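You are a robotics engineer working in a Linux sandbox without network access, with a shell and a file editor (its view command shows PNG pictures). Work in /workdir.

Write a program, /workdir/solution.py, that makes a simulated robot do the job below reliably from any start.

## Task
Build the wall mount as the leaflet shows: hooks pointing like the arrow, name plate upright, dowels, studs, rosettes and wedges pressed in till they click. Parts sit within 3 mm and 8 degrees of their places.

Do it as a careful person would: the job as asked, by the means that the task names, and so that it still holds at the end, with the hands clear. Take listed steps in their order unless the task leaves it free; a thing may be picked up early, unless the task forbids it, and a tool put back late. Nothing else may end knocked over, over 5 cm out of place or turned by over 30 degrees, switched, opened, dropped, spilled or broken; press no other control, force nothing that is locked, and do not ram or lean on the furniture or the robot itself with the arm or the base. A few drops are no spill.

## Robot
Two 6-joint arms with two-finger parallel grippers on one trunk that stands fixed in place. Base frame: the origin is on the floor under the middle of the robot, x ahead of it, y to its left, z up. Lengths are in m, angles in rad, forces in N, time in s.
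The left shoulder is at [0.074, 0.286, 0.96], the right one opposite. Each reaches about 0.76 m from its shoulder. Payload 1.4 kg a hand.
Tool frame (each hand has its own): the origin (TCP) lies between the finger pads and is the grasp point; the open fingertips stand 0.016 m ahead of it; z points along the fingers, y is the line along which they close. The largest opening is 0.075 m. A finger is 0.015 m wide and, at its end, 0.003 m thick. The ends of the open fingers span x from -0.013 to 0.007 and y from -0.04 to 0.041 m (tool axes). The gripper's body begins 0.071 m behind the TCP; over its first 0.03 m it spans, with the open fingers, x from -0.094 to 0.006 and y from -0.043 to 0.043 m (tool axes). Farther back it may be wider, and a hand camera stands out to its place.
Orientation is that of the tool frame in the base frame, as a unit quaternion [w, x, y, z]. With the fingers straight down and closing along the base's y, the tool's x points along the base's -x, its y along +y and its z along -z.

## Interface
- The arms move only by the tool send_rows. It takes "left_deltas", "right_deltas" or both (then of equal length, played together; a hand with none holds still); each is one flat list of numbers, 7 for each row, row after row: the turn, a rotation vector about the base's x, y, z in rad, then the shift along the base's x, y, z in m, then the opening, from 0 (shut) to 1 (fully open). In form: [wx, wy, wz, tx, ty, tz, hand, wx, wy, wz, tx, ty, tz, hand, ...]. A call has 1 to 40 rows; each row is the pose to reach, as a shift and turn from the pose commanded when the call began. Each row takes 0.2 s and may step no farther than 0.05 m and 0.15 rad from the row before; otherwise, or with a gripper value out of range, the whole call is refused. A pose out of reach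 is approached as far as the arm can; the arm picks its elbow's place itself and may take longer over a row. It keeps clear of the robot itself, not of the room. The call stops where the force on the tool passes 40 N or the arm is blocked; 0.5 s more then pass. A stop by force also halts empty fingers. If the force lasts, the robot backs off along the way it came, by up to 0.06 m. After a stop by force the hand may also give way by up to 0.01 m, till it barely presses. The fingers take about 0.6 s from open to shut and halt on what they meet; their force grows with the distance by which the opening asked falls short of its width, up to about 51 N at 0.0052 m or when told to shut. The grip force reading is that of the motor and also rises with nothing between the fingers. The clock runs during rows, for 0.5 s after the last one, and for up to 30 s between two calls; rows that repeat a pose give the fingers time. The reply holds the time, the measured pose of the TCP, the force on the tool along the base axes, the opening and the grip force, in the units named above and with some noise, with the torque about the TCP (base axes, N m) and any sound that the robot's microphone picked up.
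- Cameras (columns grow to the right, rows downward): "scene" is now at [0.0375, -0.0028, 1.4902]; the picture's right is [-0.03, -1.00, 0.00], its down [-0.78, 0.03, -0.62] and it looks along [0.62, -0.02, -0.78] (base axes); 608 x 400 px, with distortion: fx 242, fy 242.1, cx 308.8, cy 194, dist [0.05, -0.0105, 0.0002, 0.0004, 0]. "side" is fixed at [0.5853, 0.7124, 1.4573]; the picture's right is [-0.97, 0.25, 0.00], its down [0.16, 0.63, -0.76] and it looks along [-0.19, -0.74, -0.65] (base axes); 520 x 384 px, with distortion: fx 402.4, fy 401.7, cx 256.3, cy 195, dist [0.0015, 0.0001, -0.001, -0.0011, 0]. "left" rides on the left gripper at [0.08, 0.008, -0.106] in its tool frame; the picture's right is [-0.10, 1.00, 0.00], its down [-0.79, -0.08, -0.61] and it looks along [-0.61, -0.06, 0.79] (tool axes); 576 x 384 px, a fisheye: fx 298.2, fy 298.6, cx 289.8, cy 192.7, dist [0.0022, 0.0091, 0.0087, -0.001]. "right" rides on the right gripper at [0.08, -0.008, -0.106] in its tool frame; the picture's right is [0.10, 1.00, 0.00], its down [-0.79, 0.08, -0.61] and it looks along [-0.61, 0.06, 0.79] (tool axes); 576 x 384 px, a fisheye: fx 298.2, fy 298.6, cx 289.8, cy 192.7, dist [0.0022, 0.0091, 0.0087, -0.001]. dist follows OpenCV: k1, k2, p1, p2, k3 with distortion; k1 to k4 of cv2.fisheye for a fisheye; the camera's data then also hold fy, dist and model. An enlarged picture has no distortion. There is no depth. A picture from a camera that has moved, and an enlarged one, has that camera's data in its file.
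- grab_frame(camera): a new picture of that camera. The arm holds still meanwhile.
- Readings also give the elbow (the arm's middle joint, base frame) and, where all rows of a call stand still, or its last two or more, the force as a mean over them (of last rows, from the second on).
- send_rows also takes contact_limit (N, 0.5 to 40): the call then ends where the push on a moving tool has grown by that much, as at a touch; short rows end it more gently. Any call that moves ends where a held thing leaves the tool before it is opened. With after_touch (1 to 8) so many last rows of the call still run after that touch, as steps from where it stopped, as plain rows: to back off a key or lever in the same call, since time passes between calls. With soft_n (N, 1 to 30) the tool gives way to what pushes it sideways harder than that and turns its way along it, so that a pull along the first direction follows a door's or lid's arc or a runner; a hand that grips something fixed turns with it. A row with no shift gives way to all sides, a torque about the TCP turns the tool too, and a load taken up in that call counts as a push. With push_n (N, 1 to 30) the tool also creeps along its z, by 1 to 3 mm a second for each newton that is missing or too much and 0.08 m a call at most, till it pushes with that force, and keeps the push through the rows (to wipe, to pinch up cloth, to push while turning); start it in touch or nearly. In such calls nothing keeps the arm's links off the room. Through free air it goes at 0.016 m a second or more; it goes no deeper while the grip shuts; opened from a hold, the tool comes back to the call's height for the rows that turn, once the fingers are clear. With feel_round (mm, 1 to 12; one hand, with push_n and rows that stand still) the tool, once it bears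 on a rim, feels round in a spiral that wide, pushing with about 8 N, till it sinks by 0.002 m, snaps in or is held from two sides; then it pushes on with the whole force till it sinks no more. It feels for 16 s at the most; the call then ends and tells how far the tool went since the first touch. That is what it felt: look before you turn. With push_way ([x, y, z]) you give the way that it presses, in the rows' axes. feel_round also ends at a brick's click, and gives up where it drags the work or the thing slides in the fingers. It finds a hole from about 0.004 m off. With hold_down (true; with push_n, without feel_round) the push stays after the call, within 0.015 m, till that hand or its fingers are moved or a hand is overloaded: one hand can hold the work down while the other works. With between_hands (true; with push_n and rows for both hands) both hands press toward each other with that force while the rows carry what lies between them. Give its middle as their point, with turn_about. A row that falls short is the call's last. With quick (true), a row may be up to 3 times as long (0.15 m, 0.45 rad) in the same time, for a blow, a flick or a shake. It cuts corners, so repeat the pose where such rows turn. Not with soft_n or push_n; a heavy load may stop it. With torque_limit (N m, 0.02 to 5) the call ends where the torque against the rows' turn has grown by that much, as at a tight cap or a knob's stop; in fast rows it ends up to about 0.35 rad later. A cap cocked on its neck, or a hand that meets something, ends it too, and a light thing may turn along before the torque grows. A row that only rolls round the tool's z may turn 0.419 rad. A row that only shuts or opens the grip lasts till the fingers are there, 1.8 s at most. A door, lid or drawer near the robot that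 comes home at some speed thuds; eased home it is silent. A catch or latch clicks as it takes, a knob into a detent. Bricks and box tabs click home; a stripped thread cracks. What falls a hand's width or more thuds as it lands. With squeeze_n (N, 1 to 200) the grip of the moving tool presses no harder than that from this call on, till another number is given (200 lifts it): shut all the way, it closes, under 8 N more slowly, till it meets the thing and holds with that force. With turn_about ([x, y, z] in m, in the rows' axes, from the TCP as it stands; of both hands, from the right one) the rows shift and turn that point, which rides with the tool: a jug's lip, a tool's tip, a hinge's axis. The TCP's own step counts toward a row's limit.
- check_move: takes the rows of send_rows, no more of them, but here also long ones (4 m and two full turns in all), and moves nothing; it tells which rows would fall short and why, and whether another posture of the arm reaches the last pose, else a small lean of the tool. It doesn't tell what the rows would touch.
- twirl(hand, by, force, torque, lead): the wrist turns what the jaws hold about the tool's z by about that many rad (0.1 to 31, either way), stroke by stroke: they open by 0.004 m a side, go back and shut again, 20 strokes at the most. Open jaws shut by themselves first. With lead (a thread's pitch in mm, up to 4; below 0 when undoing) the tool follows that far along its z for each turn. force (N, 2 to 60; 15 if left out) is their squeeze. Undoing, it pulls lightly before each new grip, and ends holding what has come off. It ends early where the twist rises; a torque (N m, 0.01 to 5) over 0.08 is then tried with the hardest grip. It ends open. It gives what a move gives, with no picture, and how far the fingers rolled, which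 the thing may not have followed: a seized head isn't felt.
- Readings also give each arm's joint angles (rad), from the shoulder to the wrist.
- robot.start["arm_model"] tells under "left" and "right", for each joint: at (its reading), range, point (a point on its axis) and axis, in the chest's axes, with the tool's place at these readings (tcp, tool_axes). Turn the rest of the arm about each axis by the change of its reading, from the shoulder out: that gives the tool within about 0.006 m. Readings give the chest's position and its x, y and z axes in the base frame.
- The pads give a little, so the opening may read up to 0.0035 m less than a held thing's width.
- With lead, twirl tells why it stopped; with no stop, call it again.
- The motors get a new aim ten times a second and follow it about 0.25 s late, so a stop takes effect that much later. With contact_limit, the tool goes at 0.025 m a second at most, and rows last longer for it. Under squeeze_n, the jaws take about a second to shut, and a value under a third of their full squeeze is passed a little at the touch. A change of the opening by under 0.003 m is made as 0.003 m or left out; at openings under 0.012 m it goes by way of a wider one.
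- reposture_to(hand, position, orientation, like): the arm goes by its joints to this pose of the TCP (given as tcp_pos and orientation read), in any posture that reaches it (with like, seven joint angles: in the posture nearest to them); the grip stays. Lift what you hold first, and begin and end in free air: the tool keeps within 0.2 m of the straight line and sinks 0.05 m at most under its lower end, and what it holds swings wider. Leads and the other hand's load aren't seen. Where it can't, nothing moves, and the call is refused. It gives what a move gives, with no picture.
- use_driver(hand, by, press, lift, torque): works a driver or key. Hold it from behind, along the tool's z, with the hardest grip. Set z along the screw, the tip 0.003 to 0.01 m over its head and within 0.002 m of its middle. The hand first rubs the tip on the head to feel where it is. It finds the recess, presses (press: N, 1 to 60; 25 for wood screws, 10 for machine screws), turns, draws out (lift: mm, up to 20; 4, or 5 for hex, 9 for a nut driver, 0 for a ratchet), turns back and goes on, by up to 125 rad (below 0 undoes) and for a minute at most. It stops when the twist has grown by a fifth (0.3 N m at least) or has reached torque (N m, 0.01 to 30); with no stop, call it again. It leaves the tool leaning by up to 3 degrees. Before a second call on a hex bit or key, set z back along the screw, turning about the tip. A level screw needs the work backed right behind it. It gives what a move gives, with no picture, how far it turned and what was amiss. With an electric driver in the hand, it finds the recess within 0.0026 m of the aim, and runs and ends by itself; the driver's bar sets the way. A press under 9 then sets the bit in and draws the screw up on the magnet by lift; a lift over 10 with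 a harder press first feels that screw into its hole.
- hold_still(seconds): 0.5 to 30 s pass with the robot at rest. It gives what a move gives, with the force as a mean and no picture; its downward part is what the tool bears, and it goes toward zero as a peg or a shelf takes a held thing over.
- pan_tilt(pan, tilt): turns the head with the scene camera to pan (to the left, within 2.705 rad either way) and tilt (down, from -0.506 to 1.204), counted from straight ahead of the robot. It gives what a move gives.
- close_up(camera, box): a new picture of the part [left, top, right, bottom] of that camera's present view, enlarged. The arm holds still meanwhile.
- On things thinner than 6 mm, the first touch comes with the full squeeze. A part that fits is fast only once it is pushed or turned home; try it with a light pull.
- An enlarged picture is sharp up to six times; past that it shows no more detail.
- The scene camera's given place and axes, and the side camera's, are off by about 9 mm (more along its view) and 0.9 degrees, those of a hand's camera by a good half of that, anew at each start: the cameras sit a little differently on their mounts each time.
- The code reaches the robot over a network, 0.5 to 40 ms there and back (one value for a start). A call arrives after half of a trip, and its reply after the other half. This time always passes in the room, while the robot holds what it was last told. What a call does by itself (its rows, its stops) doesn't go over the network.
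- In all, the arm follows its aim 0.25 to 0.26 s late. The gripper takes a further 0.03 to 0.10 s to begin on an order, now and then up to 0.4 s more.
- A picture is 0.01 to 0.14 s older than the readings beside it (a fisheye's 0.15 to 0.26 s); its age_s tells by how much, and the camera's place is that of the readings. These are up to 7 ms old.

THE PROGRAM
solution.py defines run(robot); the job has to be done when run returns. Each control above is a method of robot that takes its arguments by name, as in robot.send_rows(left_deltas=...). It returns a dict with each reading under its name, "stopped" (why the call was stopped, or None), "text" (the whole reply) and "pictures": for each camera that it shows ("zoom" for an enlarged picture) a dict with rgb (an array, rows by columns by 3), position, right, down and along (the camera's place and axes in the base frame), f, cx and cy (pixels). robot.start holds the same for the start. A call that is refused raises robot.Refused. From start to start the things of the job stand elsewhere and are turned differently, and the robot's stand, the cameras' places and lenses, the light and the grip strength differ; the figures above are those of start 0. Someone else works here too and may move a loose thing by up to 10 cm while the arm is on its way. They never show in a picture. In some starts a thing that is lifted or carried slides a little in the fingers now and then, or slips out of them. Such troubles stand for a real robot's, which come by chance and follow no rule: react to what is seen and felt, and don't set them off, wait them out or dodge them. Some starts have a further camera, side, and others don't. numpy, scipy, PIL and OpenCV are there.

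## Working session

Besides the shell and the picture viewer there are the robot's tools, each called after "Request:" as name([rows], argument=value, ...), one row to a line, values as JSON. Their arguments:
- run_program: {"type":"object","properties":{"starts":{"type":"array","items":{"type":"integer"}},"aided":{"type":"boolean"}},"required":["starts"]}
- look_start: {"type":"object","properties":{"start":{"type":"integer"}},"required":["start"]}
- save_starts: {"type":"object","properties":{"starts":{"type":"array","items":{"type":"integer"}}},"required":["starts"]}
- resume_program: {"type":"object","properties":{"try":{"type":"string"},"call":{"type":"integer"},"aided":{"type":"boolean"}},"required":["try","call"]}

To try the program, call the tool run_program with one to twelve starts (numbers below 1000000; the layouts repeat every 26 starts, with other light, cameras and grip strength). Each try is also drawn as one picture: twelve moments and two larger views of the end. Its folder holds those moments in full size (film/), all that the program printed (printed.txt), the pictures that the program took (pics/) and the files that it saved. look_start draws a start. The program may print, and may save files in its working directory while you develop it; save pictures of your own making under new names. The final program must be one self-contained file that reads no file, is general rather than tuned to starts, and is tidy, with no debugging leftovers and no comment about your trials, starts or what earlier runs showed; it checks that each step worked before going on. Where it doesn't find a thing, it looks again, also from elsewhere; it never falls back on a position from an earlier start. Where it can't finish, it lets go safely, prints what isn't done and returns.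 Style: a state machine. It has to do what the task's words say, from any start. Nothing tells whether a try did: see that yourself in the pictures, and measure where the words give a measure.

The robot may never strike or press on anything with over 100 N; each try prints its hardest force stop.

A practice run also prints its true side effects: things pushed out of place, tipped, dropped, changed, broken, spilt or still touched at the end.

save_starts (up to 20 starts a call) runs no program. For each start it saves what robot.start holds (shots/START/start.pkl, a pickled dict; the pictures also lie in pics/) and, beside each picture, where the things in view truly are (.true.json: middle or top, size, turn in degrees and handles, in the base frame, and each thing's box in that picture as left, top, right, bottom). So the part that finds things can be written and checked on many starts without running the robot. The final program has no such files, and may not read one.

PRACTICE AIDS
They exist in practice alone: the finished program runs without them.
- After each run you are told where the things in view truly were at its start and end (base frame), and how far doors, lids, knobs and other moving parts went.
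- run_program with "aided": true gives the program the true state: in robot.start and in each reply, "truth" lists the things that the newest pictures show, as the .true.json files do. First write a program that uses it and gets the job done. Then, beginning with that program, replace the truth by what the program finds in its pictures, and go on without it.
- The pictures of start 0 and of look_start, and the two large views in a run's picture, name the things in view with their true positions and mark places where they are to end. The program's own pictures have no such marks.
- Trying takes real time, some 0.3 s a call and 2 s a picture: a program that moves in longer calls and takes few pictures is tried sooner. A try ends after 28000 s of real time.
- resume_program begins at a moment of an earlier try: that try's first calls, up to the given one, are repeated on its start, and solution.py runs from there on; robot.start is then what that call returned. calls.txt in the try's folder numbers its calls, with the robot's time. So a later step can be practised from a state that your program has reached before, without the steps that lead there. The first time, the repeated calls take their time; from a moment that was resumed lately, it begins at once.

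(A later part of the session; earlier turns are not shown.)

View /workdir/v/a.png

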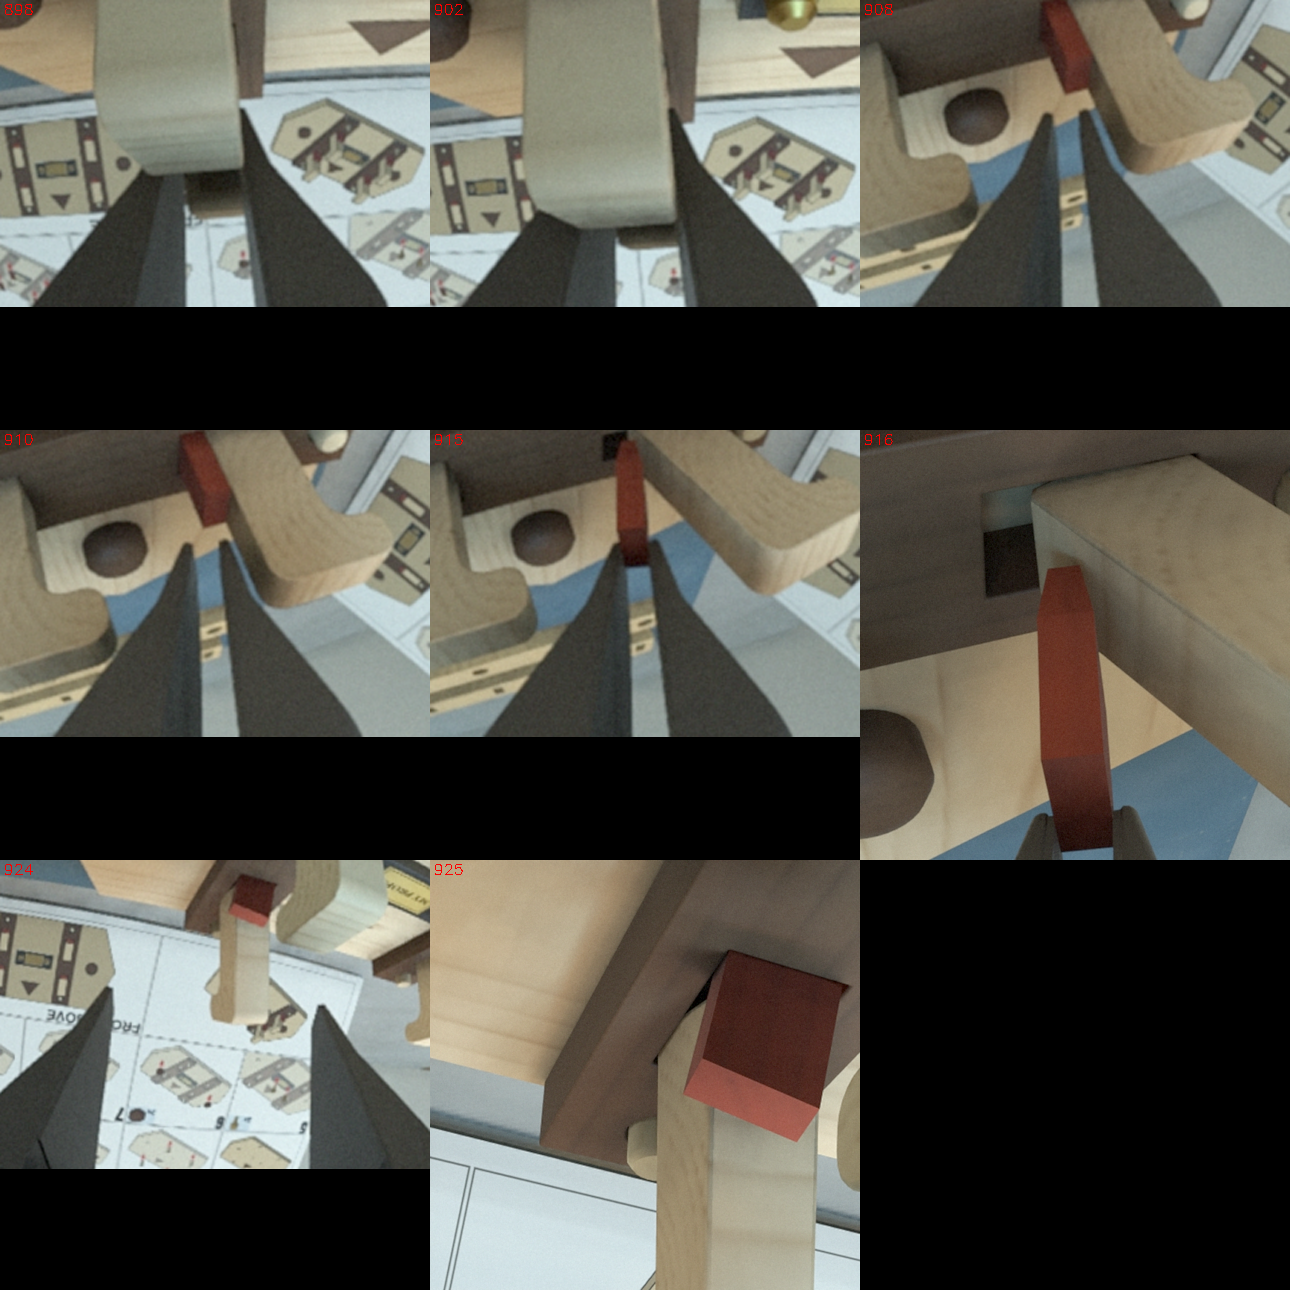

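```bash
cd /workdir; ls; wc -l src/*.py
```

```text
build.py
crop.py
ed.py
exp
kin.py
lg
lib.py
limit.txt
mont.py
noinspect.txt
ortho.py
pics
py
runs
shots
solution.py
src
start0
tr
truth.py
v
    18 src/00_head.py
    93 src/05_dev.py
    69 src/10_poses.py
   191 src/20_shapes.py
   224 src/30_views.py
    81 src/40_tray.py
   119 src/42_parts.py
    61 src/43_relief.py
    99 src/45_gripper.py
   166 src/46_grips.py
   180 src/50_arms.py
   338 src/55_finding.py
   266 src/58_planning.py
   229 src/60_rig.py
   118 src/62_holding.py
   106 src/65_bench.py
   542 src/70_job.py
  2900 total
```

```bash
cd /workdir; cat src/70_job.py | head -520
```

```text
# ---------------------------------------------------------------- the job

State = enum.Enum("State", "PREPARE SURVEY CALIBRATE PLAN SEARCH EXAMINE APPROACH GRASP CARRY ALIGN ENTER PUSH RELEASE "
                           "CHECK PRESS DRAG RECOVER FINISH")
# Tool poses of the left hand from which its camera sees the tray: place, yaw and tilt in degrees.
CALIBRATION_POSES = [((-0.1, 0.1, 0.17), 0, 35), ((-0.08, 0.12, 0.15), -80, 10), ((-0.12, 0, 0.16), -30, 20),
                     ((-0.1, 0.25, 0.15), 60, 15), ((-0.05, 0.3, 0.14), 0, 30)]
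SEARCH_POSES = [((-0.02, 0.1, 0.2), 0, 0), ((0, 0.36, 0.2), 0, 0), ((0.1, 0.3, 0.2), 0, 15),
                ((-0.1, 0.2, 0.2), -80, 0), ((-0.1, 0.45, 0.2), 60, 0)]
# How far along the line of sight, where the camera is least sure, a part is aimed off at each try to enter.
ENTRY_OFFSETS = np.array([0, 0, 0, -0.8, 0.8, -1.6, 1.6]) * MM
MOST_SETBACKS = 60


class Job:
    """The state machine. Each state is a method that returns the next state; whatever goes wrong leads to RECOVER."""

    def __init__(self, robot):
        self.rig = Rig(robot)
        self.bench = None
        self.arm = self.part = self.transfer = self.target = self.held = self.in_hand = None
        self.drifts = []
        self.setbacks = 0.0
        self.tries = Counter()

    def run(self):
        state = State.PREPARE
        state = resumed(self, state)  # dev
        while state:
            log("==", state.name, self.part and self.part.kind.name, "%.0f s, cpu %.0f, %d MB" % (time.time() - STARTED, time.process_time(), __import__("resource").getrusage(0).ru_maxrss / 1000))  # dev
            checkpoint(self, state)  # dev
            try:
                state = getattr(self, state.name.lower())()
            except Exception as trouble:
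                self.note(f"{state.name.lower()}: {trouble}")
                if not isinstance(trouble, Trouble): log("CRASH", __import__("traceback").format_exc())  # dev
                state = None if state is State.FINISH else State.RECOVER if self.bench else State.FINISH
            if state and self.setbacks > MOST_SETBACKS + (0 if self.held is None else 5):
                state = State.FINISH

    def note(self, setback):
        print(setback)
        self.setbacks += 1

    # ------------------------------------------------------------ looking

    def look(self, pressing=False):
        held = [] if self.held is None else [(self.part.kind.shape, self.held)]
        return self.rig.look(self.arm, self.bench.things(self.part if held else None), held, pressing)

    def fingers_in(self, view):
        """The gripper's shape and pose in a view of the hand's camera."""
        return gripper_shape(round(self.arm.gap / MM)), view.pose @ inverse(self.arm.mount)

    def hiding(self, view, part):
        """What may hide a part in a view of the hand's camera: the fingers, the tray, and other parts."""
        near = [other for other in self.bench.parts if other is not part
                and np.linalg.norm(other.middle - view.eye) < np.linalg.norm(part.middle - view.eye) + 0.1]
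        return [self.fingers_in(view), (TRAY, np.eye(4)), *shapes_of(near)]

    def shows(self, view, part):
        return share_shown(view, part.kind.shape, part.pose, self.hiding(view, part)) > 0.35

    def refit(self, part, wide, earlier=()):
        """Finds a part that stands by itself anew in a view of the hand's camera. Returns whether it is there."""
        close, others = self.rig.look_closely(self.arm, wide, part), self.hiding(wide, part)
        support, T = fit_at_rest(part, close, others, earlier)
        log("refit", part.kind.name, short(difference(T, part.pose)), support, "at", (T[:3, 3] / MM).round(1))  # dev
        snap("refit", close, [(part.kind.shape, T)], others=others)  # dev
        if support < (0.35 if earlier or part.place or part.kind is HOOK
                      else max(0.48 - 0.04 * self.bench.doubted(part.kind), 0.35)):
            return False
        if part.place and T[2, 3] < part.place.pose[2, 3]:
            sight = wide.eye - part.middle
            T = shifted(T, sight * (part.place.pose - T)[2, 3] / max(sight[2], 0.04))
        part.pose, part.seen_closely, part.doubtful = T, True, False
        return True

    def look_at_held(self, pressing=False):
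        """Finds the part in the fingers anew, unless other parts hide it, and sets its pose. Returns the wide view."""
        if abs(self.held_width() - self.transfer.width) > 3 * MM:
            raise Trouble(f"the fingers are {self.arm.gap / MM:.1f} mm apart, which is not the part's width")
        view, part = self.look(pressing), self.part
        shape, tool, others = part.kind.shape, self.fingers_in(view)[1], self.hiding(view, part)
        part.pose = tool @ self.held
        shown = share_shown(view, shape, part.pose, others) / (share_shown(view, shape, part.pose, others[:2]) + 0.01)
        if shown < 0.48:
            log("held hidden", shown, "at", (part.pose[:3, 3] / MM).round(1))  # dev
            return view
        close, others[0] = self.rig.look_closely(self.arm, view, part), (gripper_shape(round(self.arm.gap / MM) + 0.8), tool)
        still = self.in_hand and keeps_still(close, self.in_hand, shape, part.pose, others[0])
        slides = () if still else (2, 4, 6, 8, 11) + (-2, -4, -6) * pressing
        support, T = fit_in_fingers(close, shape, part.pose, tool, others, slides, 0.3 * (1 - shown))
        self.in_hand = close
        log("held", short(difference(inverse(tool) @ T, self.held)), support, shown, "still" if still else "moved", "at", (T[:3, 3] / MM).round(1), "axis", (T[:2, 2] / DEG).round(1))  # dev
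        snap("held", close, [(part.kind.shape, T)], others=others)  # dev
        if support > 0.35:
            part.pose, self.held = T, inverse(tool) @ T
        elif not pressing:
            raise Trouble(f"the {part.kind.name} does not show in the fingers as it should")
        return view

    def held_width(self):
        return self.arm.gap + 1.5 * MM

    def look_from(self, arm, place, yaw, tilt):
        """Takes the arm to a pose that is given for the left hand. Returns its camera's view, or None."""
        self.take(arm)
        T = tool_pose(np.multiply(place, (1, arm.side, 1)), yaw * DEG * arm.side, tilt * DEG)
        self.rig.travel(arm, arm.within_reach(T), self.bench.relief(), FULL_GAP)
        if not arm.mount_known:
            self.rig.find_fingers(arm)
        return self.look() if arm.mount_known else None

    def take_stock(self, view, around, reach, hints=()):
        """Takes stock of the parts within that distance of a point, by a view of the hand's camera."""
        flat = mosaic([view], *(around[:2, None] + (-reach, reach)), grain=0.5 * MM)
        self.bench.take_stock(flat, [self.fingers_in(view)], hints)

    def look_around(self, view):
        """Looks for the part in the rest of this view, since it is not where it was taken to be."""
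        part, bench = self.part, self.bench
        self.note(f"The {part.kind.name} is not where it was taken to be.")
        bench.parts.remove(part)
        bench.doubts.append(part)
        missing = bench.missing(part.kind)
        self.take_stock(view, part.middle, 0.16, [part.middle])
        return State.PLAN if bench.missing(part.kind) < missing else State.SURVEY

    def check_guides(self, view):
        """Makes sure that the parts through and along which the held one is to go are in their places."""
        for guide in self.bench.guides_of(self.target.place):
            if self.shows(view, guide):
                T, weights = fit_pose([view], guide.kind.shape, guide.pose, likely_moves(1 * MM, 1e-5, 1e-4, 1 * DEG),
                                      self.hiding(view, guide), (4 * MM, 2 * MM, 0.8 * MM))
                log("guide", guide.kind.name, short(difference(T, guide.place.pose)), len(weights), weights.mean())  # dev
                if weights.mean() > 0.25:
                    guide.pose = guide.pose if guide.kind is HOOK else T
                elif not self.tries[guide, self.target.place]:
                    self.tries[guide, self.target.place] += 1
                    raise Trouble(f"the {guide.kind.name} does not show in its place")

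    # ------------------------------------------------------------ moving

    def take(self, arm):
        """Makes this the working arm, with the other one out of its way."""
        self.arm = arm
        for other in self.rig.arms:
            if other is not arm:
                self.rig.park(other, self.bench.relief)

    def goal(self):
        """The pose in which the held part is to be let go."""
        place = self.target.place
        return nudged(self.target.pose, self.bench.play_at(place)) if place else self.target.pose

    def over_mouth(self, height):
        """The held part's pose at that height over the one in which it begins to enter."""
        goal, place = self.goal(), self.target.place
        if place:
            return shifted(goal, place.mouth(height)[:3, 3] - self.target.pose[:3, 3])
        depth = -self.bench.relief(self.part).grown(2).clearance(apply(goal, self.part.kind.shape.skin))
        return shifted(goal, EZ * (max(depth, 0) + height))

    def allowance(self, view):
        """How far to aim beside the mouth: against the drift of tries that were blocked, and toward the wrist, from
        under which the tool swings away when a peg touches the rim."""
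        part = self.part
        swing = 0.004 * ((self.arm.tool @ WRIST)[:3] - part.middle) * is_round(part.kind)
        guess = unit((part.middle - view.eye) * (1, 1, 0)) * ENTRY_OFFSETS[len(self.drifts)]
        return (guess - 0.8 * np.mean(self.drifts or [-swing / 0.8], axis=0)) * (1, 1, 0)

    def choose_release(self, places):
        """Plans anew where to let go of the part as it now lies in the fingers."""
        target = plan_release(self.transfer, self.held, places, self.bench.surroundings(self.part))
        if target is None:
            raise Trouble(f"there is no room to put the {self.part.kind.name} down as it is held")
        self.target = target
        self.setbacks += 0.25
        log("release at", self.target.pose[:3, 3] / MM, lean(self.target.tool), bool(self.target.place))  # dev
        return State.CARRY

    def press_down(self, tool, clicks):
        for force in (17, 24, 30) if clicks else (2,):
            self.rig.bear(self.arm, tool, force)
            if self.rig.clicked:
                break

    def let_go(self, play):
        """Opens the fingers and draws them back from the part."""
        self.held = None
        self.rig.glide(self.arm, self.arm.tool @ pose(-EZ * self.transfer.retreat), wait=2,
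                       opening=min((self.transfer.width + 2 * play) / FULL_GAP, 1.0))

    def set_down(self):
        """Lowers what the hand holds till it meets something, and lets it go."""
        arm = self.arm
        room = self.bench.relief(self.part).clearance(apply(arm.tool, hand_points(arm.gap)))
        self.rig.glide(arm, shifted(arm.aim, -EZ * max(room - 2 * MM, 0)), stride=3 * MM, contact_limit=8)
        self.let_go(4 * MM)

    def hover(self, arm, gap, goal):
        """Brings the fingers, with that gap, to a pose just over a part, steering by the camera."""
        self.take(arm)
        self.rig.travel(arm, arm.raised(goal, goal[2, 3] + 0.025), self.bench.relief(), gap)
        self.rig.clicked = False
        self.look()
        back = arm.run_up(goal, self.bench.relief().grown(2), hand_points(gap))
        for share in (0.8, 0.5, 0.5, 0.5):
            if self.rig.creep(arm, goal, back, contact_limit=15):
                raise Trouble(f"the fingers met something above the {self.part.kind.name}")
            self.look()
            arm.make_up(goal, share)
            log("miss", short(difference(arm.tool, goal)))  # dev
            if np.linalg.norm((arm.tool - goal)[:2, 3]) < 0.9 * MM:
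                break

    def after_push(self):
        """A click tells that the part is home; without one, it takes a look."""
        if not (self.part.place.clicks and self.rig.clicked):
            return State.CHECK
        self.part.pose, self.part.home = self.part.place.pose, True
        log("placed", self.part.kind.name, "clicked")  # dev
        return State.SURVEY

    # ------------------------------------------------------------ states

    def prepare(self):
        """Finds the tray and the leaflet with the head camera."""
        if self.bench is None:
            for arm in self.rig.arms:
                self.rig.follow(arm, [arm.parked])
        for pan, tilt in ((0.0, 1.0), (0.1, 0.9), (-0.1, 1.1)):
            self.rig.call("pan_tilt", pan=pan, tilt=tilt)
            if self.rig.find_tray():
                self.bench = Bench(self.rig.arms[0].base, find_leaflet(self.rig.head), self.bench and self.bench.parts)
                return State.SURVEY
        raise Trouble("the tray is not to be seen")

    def survey(self):
        """Takes stock of the parts with the head camera."""
        self.part = None
        self.take(None)
        view = self.rig.overview()
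        if view is None:
            self.note("The tray is not where it was seen.")
            return State.PREPARE
        self.bench.take_stock(view)
        return State.PLAN if all(arm.calibrated for arm in self.rig.arms) else State.CALIBRATE

    def calibrate(self):
        """Learns how each arm's readings err, from views of the tray."""
        for arm in self.rig.arms:
            for lookout in CALIBRATION_POSES * 2:
                if not arm.calibrated:
                    self.look_from(arm, *lookout)
            if not arm.calibrated:
                raise Trouble(f"the {arm.hand} hand's camera does not find the tray or the fingers")
        return State.PLAN

    def plan(self):
        """Chooses the part to be dealt with next, and what to do with it."""
        bench, places = self.bench, self.bench.open_places()
        self.transfer = None
        self.part = next((part for part in bench.parts if part.doubtful), None)
        if self.part:
            return State.EXAMINE
        bench.settle()
        self.part = next((part for part in bench.parts if part.place and not part.home), None)
        if self.part:
            return State.PRESS
        if places and give_up(self, places[0].kind): return State.PLAN  # dev
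        if not places:
            return State.FINISH
        if not bench.loose(places[0].kind):
            return State.SEARCH
        self.transfer = bench.next_transfer(places, self.rig.arms)
        if self.transfer is None:
            self.part = min(bench.loose(places[0].kind), key=lambda part: part.seen_closely)
            return State.DRAG if self.part.seen_closely else State.EXAMINE
        self.part, self.target = self.transfer.part, self.transfer.target
        self.part.pose = self.transfer.source.pose
        self.setbacks += 0 if self.target.place else 0.25 if self.transfer.cost < 9 else 1
        log("plan", self.transfer.arm.hand, self.transfer.cost, "width", self.transfer.width / MM, *[(lean(s.tool), s.play / MM, (s.pose[:3, 3] / MM).round(1)) for s in (self.transfer.source, self.target)], "grip", (inverse(self.part.pose) @ self.transfer.source.tool)[:3, 3] / MM)  # dev
        return State.APPROACH

    def search(self):
        """Looks for a missing part with a hand's camera, from another pose each time."""
        kind = self.bench.open_places()[0].kind
        sweep, turn = divmod(self.tries["search", kind], len(SEARCH_POSES))
        self.tries["search", kind] += 1
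        if sweep == 4:
            self.note(f"No loose {kind.name} is to be seen.")
            return State.FINISH
        view = self.look_from(self.rig.arms[sweep % 2], *SEARCH_POSES[turn])
        self.take_stock(view, self.arm.tool[:3, 3], 0.25)
        return State.SURVEY if turn == len(SEARCH_POSES) - 1 else State.PLAN

    def examine(self):
        """Takes a hand's camera to where it sees the part well."""
        self.tries["examine", self.part] += 1
        self.setbacks += 0.25
        found = plan_look(self.part, self.rig.arms, self.bench.surroundings())
        if found is None or self.tries["examine", self.part] > 8:
            self.part.seen_closely, self.part.doubtful = True, False
            return State.PLAN
        arm, tool = found
        log("examine", arm.hand, lean(tool), tool[:3, 3] / MM)  # dev
        self.take(arm)
        self.rig.travel(arm, tool, self.bench.relief(), FULL_GAP)
        return State.CHECK

    def approach(self):
        """Comes down to the part in two steps, and finds it anew at each."""
        arm, part, source = self.transfer.arm, self.part, self.transfer.source
        self.take(arm)
        behind = inverse(source.pose) @ source.tool @ pose(-EZ * self.transfer.retreat)
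        T = part.pose @ behind
        self.rig.travel(arm, arm.raised(T, T[2, 3] + 0.05), self.bench.relief(), self.transfer.width + 2 * source.play)
        view = self.look()
        if not self.shows(view, part):
            if not part.seen_closely:
                return State.EXAMINE
        elif not self.refit(part, view):
            return self.look_around(view)
        if self.bench.place_taken_by(part):
            return State.CHECK
        far, turn = apart(part.pose, source.pose)
        if far > 4 * MM or turn > 8 * DEG:
            self.setbacks += 0.25
            return State.PLAN
        T = part.pose
        if self.rig.glide(arm, T @ behind, contact_limit=20) and self.rig.creep(arm, T @ behind, contact_limit=15):
            raise Trouble("the hand met something above the part")
        near = self.look()
        if self.shows(near, part) and not self.refit(part, near, [view]):
            return self.look_around(near)
        if apart(part.pose, T)[0] > 4 * MM:
            raise Trouble(f"the {part.kind.name} has moved")
        return State.GRASP

    def grasp(self):
        """Brings the fingers round the part, shuts them, and keeps a picture of how it lies between them."""
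        arm, part = self.arm, self.part
        grip = inverse(self.transfer.source.pose) @ self.transfer.source.tool
        goal = part.pose @ grip
        for attempt in range(3):
            if self.rig.creep(arm, goal, -goal[:3, 2] * 7 * MM if attempt else None, contact_limit=15):
                raise Trouble(f"the fingers met something beside the {part.kind.name}")
            view = self.look()
            miss = apart(arm.tool, goal)[0]
            log("miss", short(difference(arm.tool, goal)))  # dev
            if miss < 1.4 * MM:
                break
            arm.make_up(goal, 0.7)
        if miss > 3 * MM:
            raise Trouble(f"the fingers stay {miss / MM:.0f} mm short of their place on the {part.kind.name}")
        self.rig.set_gap(arm, 0)
        if abs(self.held_width() - self.transfer.width) > 3 * MM:
            self.let_go(self.transfer.source.play)
            part.doubtful = True
            raise Trouble(f"the fingers did not shut on the {part.kind.name} as planned")
        self.held, self.in_hand = pinched(inverse(arm.tool) @ part.pose, grip), self.rig.look_closely(arm, view, part)
        snap("grasp", self.in_hand, [(part.kind.shape, arm.tool @ self.held)], others=self.hiding(view, part))  # dev
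        self.tries["recover"] = 0
        return State.CARRY

    def carry(self):
        """Takes the part over its target, high enough for the camera to see it past the other parts."""
        arm, relief, skin = self.arm, self.bench.relief(self.part), self.part.kind.shape.skin
        poses = shifted(self.over_mouth(14 * MM), np.outer(np.arange(4) * 15 * MM, EZ))
        tools = poses @ inverse(self.held)
        sights = [relief.openness(tool[None, :3] @ CAMERA, apply(T, skin[::7]))[0] for T, tool in zip(poses, tools)]
        best = (np.minimum(sights, 0.85) - (arm.margin(tools) < 0.05)).argmax()
        DROP[0] = True  # dev
        self.rig.travel(arm, tools[best], relief, load=apply(self.held, skin[::len(skin) // 300 + 1]),
                        leaving=[arm.raised(arm.tool, arm.tool[2, 3] + 0.022)])
        self.drifts = []
        return State.ALIGN

    def align(self):
        """Brings the part down to just over its mouth, steering by the camera."""
        arm, part, place = self.arm, self.part, self.target.place
        height = (1.2 if place and not place.travel else 3) * MM
        relief, aimed = self.bench.relief(part).grown(2), None
        for attempt in range(8):
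            view = self.look_at_held()
            far, turn = apart(self.target.pose @ inverse(self.held), self.target.tool)
            if far > 3.5 * MM or turn > 4 * DEG:
                return self.choose_release(self.bench.open_places() if place else [])
            if place and attempt < 2:
                self.check_guides(view)
            goal = shifted(self.over_mouth(height), self.allowance(view))
            miss = difference(part.pose, goal)
            log("miss", short(miss))  # dev
            if attempt and fits_mouth(part.kind, miss, (0.85 + 0.15 * attempt) * (1 if place else 2)):
                arm.lag, self.rig.clicked = difference(arm.aim, arm.tool), False
                return State.ENTER
            if attempt:
                arm.make_up(aimed, 0.8 if attempt == 1 else 0.5)
            aimed = goal @ inverse(self.held)
            if not attempt:
                back = arm.run_up(aimed, relief, np.vstack([hand_points(arm.gap), apply(self.held, part.kind.shape.skin)]))
            if self.rig.creep(arm, aimed, back, contact_limit=12):
                raise Trouble(f"the hand or the {part.kind.name} met something on the way down")
        raise Trouble(f"the {part.kind.name} stays {np.linalg.norm(miss[:2]) / MM:.1f} mm off its aim")

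    def enter(self):
        """Lowers the part gently as far as it goes without a push, and looks whether it went in."""
        arm, part, place, start = self.arm, self.part, self.target.place, self.part.pose
        rim = place.last_rim if place else self.over_mouth(0)[2, 3]
        low = max(self.goal()[2, 3], place.pose[2, 3] + 4 * MM if place and place.clicks else -1)
        if place and not place.travel and start[2, 3] < rim + 2.5 * MM:
            return State.RELEASE
        if rim - low < 3 * MM:
            return State.PUSH
        self.rig.glide(arm, shifted(arm.aim, EZ * (low - MM - start[2, 3])), stride=1.5 * MM, contact_limit=12)
        self.look_at_held(pressing=True)
        if part.pose[2, 3] < rim - 2.2 * MM:
            return State.RELEASE if place and self.goal()[2, 3] > max(place.pose[2, 3] + MM, part.pose[2, 3] - 3 * MM) else State.PUSH
        log("BLOCKED")  # dev
        self.rig.glide(arm, shifted(arm.tool, EZ * (self.over_mouth(10 * MM) - part.pose)[2, 3]), stride=3 * MM)
        self.drifts.append(np.clip((part.pose - start)[:3, 3], -MM, MM))
        if len(self.drifts) == len(ENTRY_OFFSETS):
            raise Trouble(f"the {part.kind.name} does not go in")
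        return State.ALIGN

    def push(self):
        """Takes the part all the way down, harder each time until it clicks."""
        place, goal = self.target.place, self.goal()
        clicks = place and place.clicks and goal[2, 3] < place.pose[2, 3] + MM
        self.press_down(goal @ inverse(self.held), clicks)
        if not (clicks and self.rig.clicked):
            self.look_at_held(pressing=True)
            if place and not place.clicks and self.part.pose[2, 3] > goal[2, 3] + 3 * MM:
                raise Trouble(f"the {self.part.kind.name} stops short")
        return State.RELEASE

    def release(self):
        """Lets the part go. One that has gone in without a click is still to be pressed."""
        part, place = self.part, self.target.place
        self.let_go(self.target.play)
        if place:
            part.place, part.pose = place, place.holding(part.pose)
            return State.PRESS if place.clicks and not self.rig.clicked else self.after_push()
        fall = self.bench.relief(part).clearance(apply(self.target.pose, part.kind.shape.skin))
        part.pose = nudged(shifted(self.target.pose, -EZ * fall * (fall > 3 * MM)),
                           difference(part.pose, self.target.pose) * (1, 1, 0, 0, 0, 1))
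        return State.CHECK

    def check(self):
        """Looks how the part has come to rest."""
        part = self.part
        view = self.look()
        if not self.shows(view, part):
            self.bench.failures.append(self.arm.tool)
            return State.EXAMINE
        untouched = part.doubtful
        if not self.refit(part, view):
            return self.look_around(view)
        place = part.place or self.bench.place_taken_by(part)
        if place and place.takes(part.pose):
            log("off by", short(difference(place.nearest(part.pose), place.pose)))  # dev
            part.place, part.pose = place, place.holding(part.pose)
            down = part.pose[2, 3] < place.pose[2, 3] + 1.5 * MM
            part.home = down and (not place.clicks or self.tries["press", place] >= 2)
            log("placed", part.kind.name, short(difference(part.pose, place.pose)), "home", part.home)  # dev
        elif place:
            self.note(f"The {part.kind.name} is off its place.")
            part.place, part.home = None, False
        return State.PLAN if untouched or part.place and not part.home else State.SURVEY

    def press(self):
        """Presses a part home with a fingertip."""
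        part, place = self.part, self.part.place
        self.tries["press", place] += 1
        gap, proud = 8 * MM * (part.kind is WEDGE), max(part.pose[2, 3] - place.pose[2, 3], 0)
        top = apply(part.pose, EZ * part.kind.shape.corners[:, 2].max()) - (0.7 * MM * (part.kind is WEDGE), 0, proud)
        found = plan_touch(top, gap, self.rig.arms, self.bench.surroundings(part))
        if found is None or self.tries["press", place] > 6:
            self.note(f"The {part.kind.name} cannot be pressed home.")
            return State.FINISH
        arm, down = found
        log("press", arm.hand, lean(down), down[:3, 3] / MM)  # dev
        self.hover(arm, gap, shifted(down, EZ * (proud + 3 * MM)))
        self.press_down(down, True)
        self.rig.glide(arm, shifted(down, EZ * (proud + 0.03)))
        return self.after_push()

    def drag(self):
        """Draws a part that no hand can take as it lies into the open, with a fingertip."""
        self.note(f"No hand can take the {self.part.kind.name} as it lies.")
        self.tries["drag"] += 1
        found = plan_drag(self.part, self.rig.arms, self.bench.surroundings(self.part))
        if found is None or self.tries["drag"] > 8:
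            return State.FINISH
        arm, down, stroke = found
        log("drag", arm.hand, lean(down), down[:3, 3] / MM, stroke / MM)  # dev
        self.hover(arm, 0.0, shifted(down, EZ * 3 * MM))
        self.rig.bear(arm, down, 4, stroke)
        self.rig.glide(arm, shifted(down, stroke + EZ * 0.03))
        self.part.seen_closely = False
        return State.SURVEY

    def recover(self):
        """Finds a safe way to be rid of what the hand holds, and goes back to looking."""
        arm, part = self.arm, self.part
        if arm and part:
            self.bench.failures.append(arm.tool)
        if self.held is None:
            return State.SURVEY
        self.tries["recover"] += 1
        for guide in self.bench.guides_of(self.target.place) if self.target.place else ():
            guide.doubtful = True
        self.rig.set_gap(arm, 0)
        if arm.gap < 2 * MM:
            print(f"The {part.kind.name} has left the fingers.")
            self.held, part.pose, part.seen_closely = None, self.transfer.source.pose, False
            self.bench.failures.append(self.transfer.source.tool)
            return State.SURVEY
```

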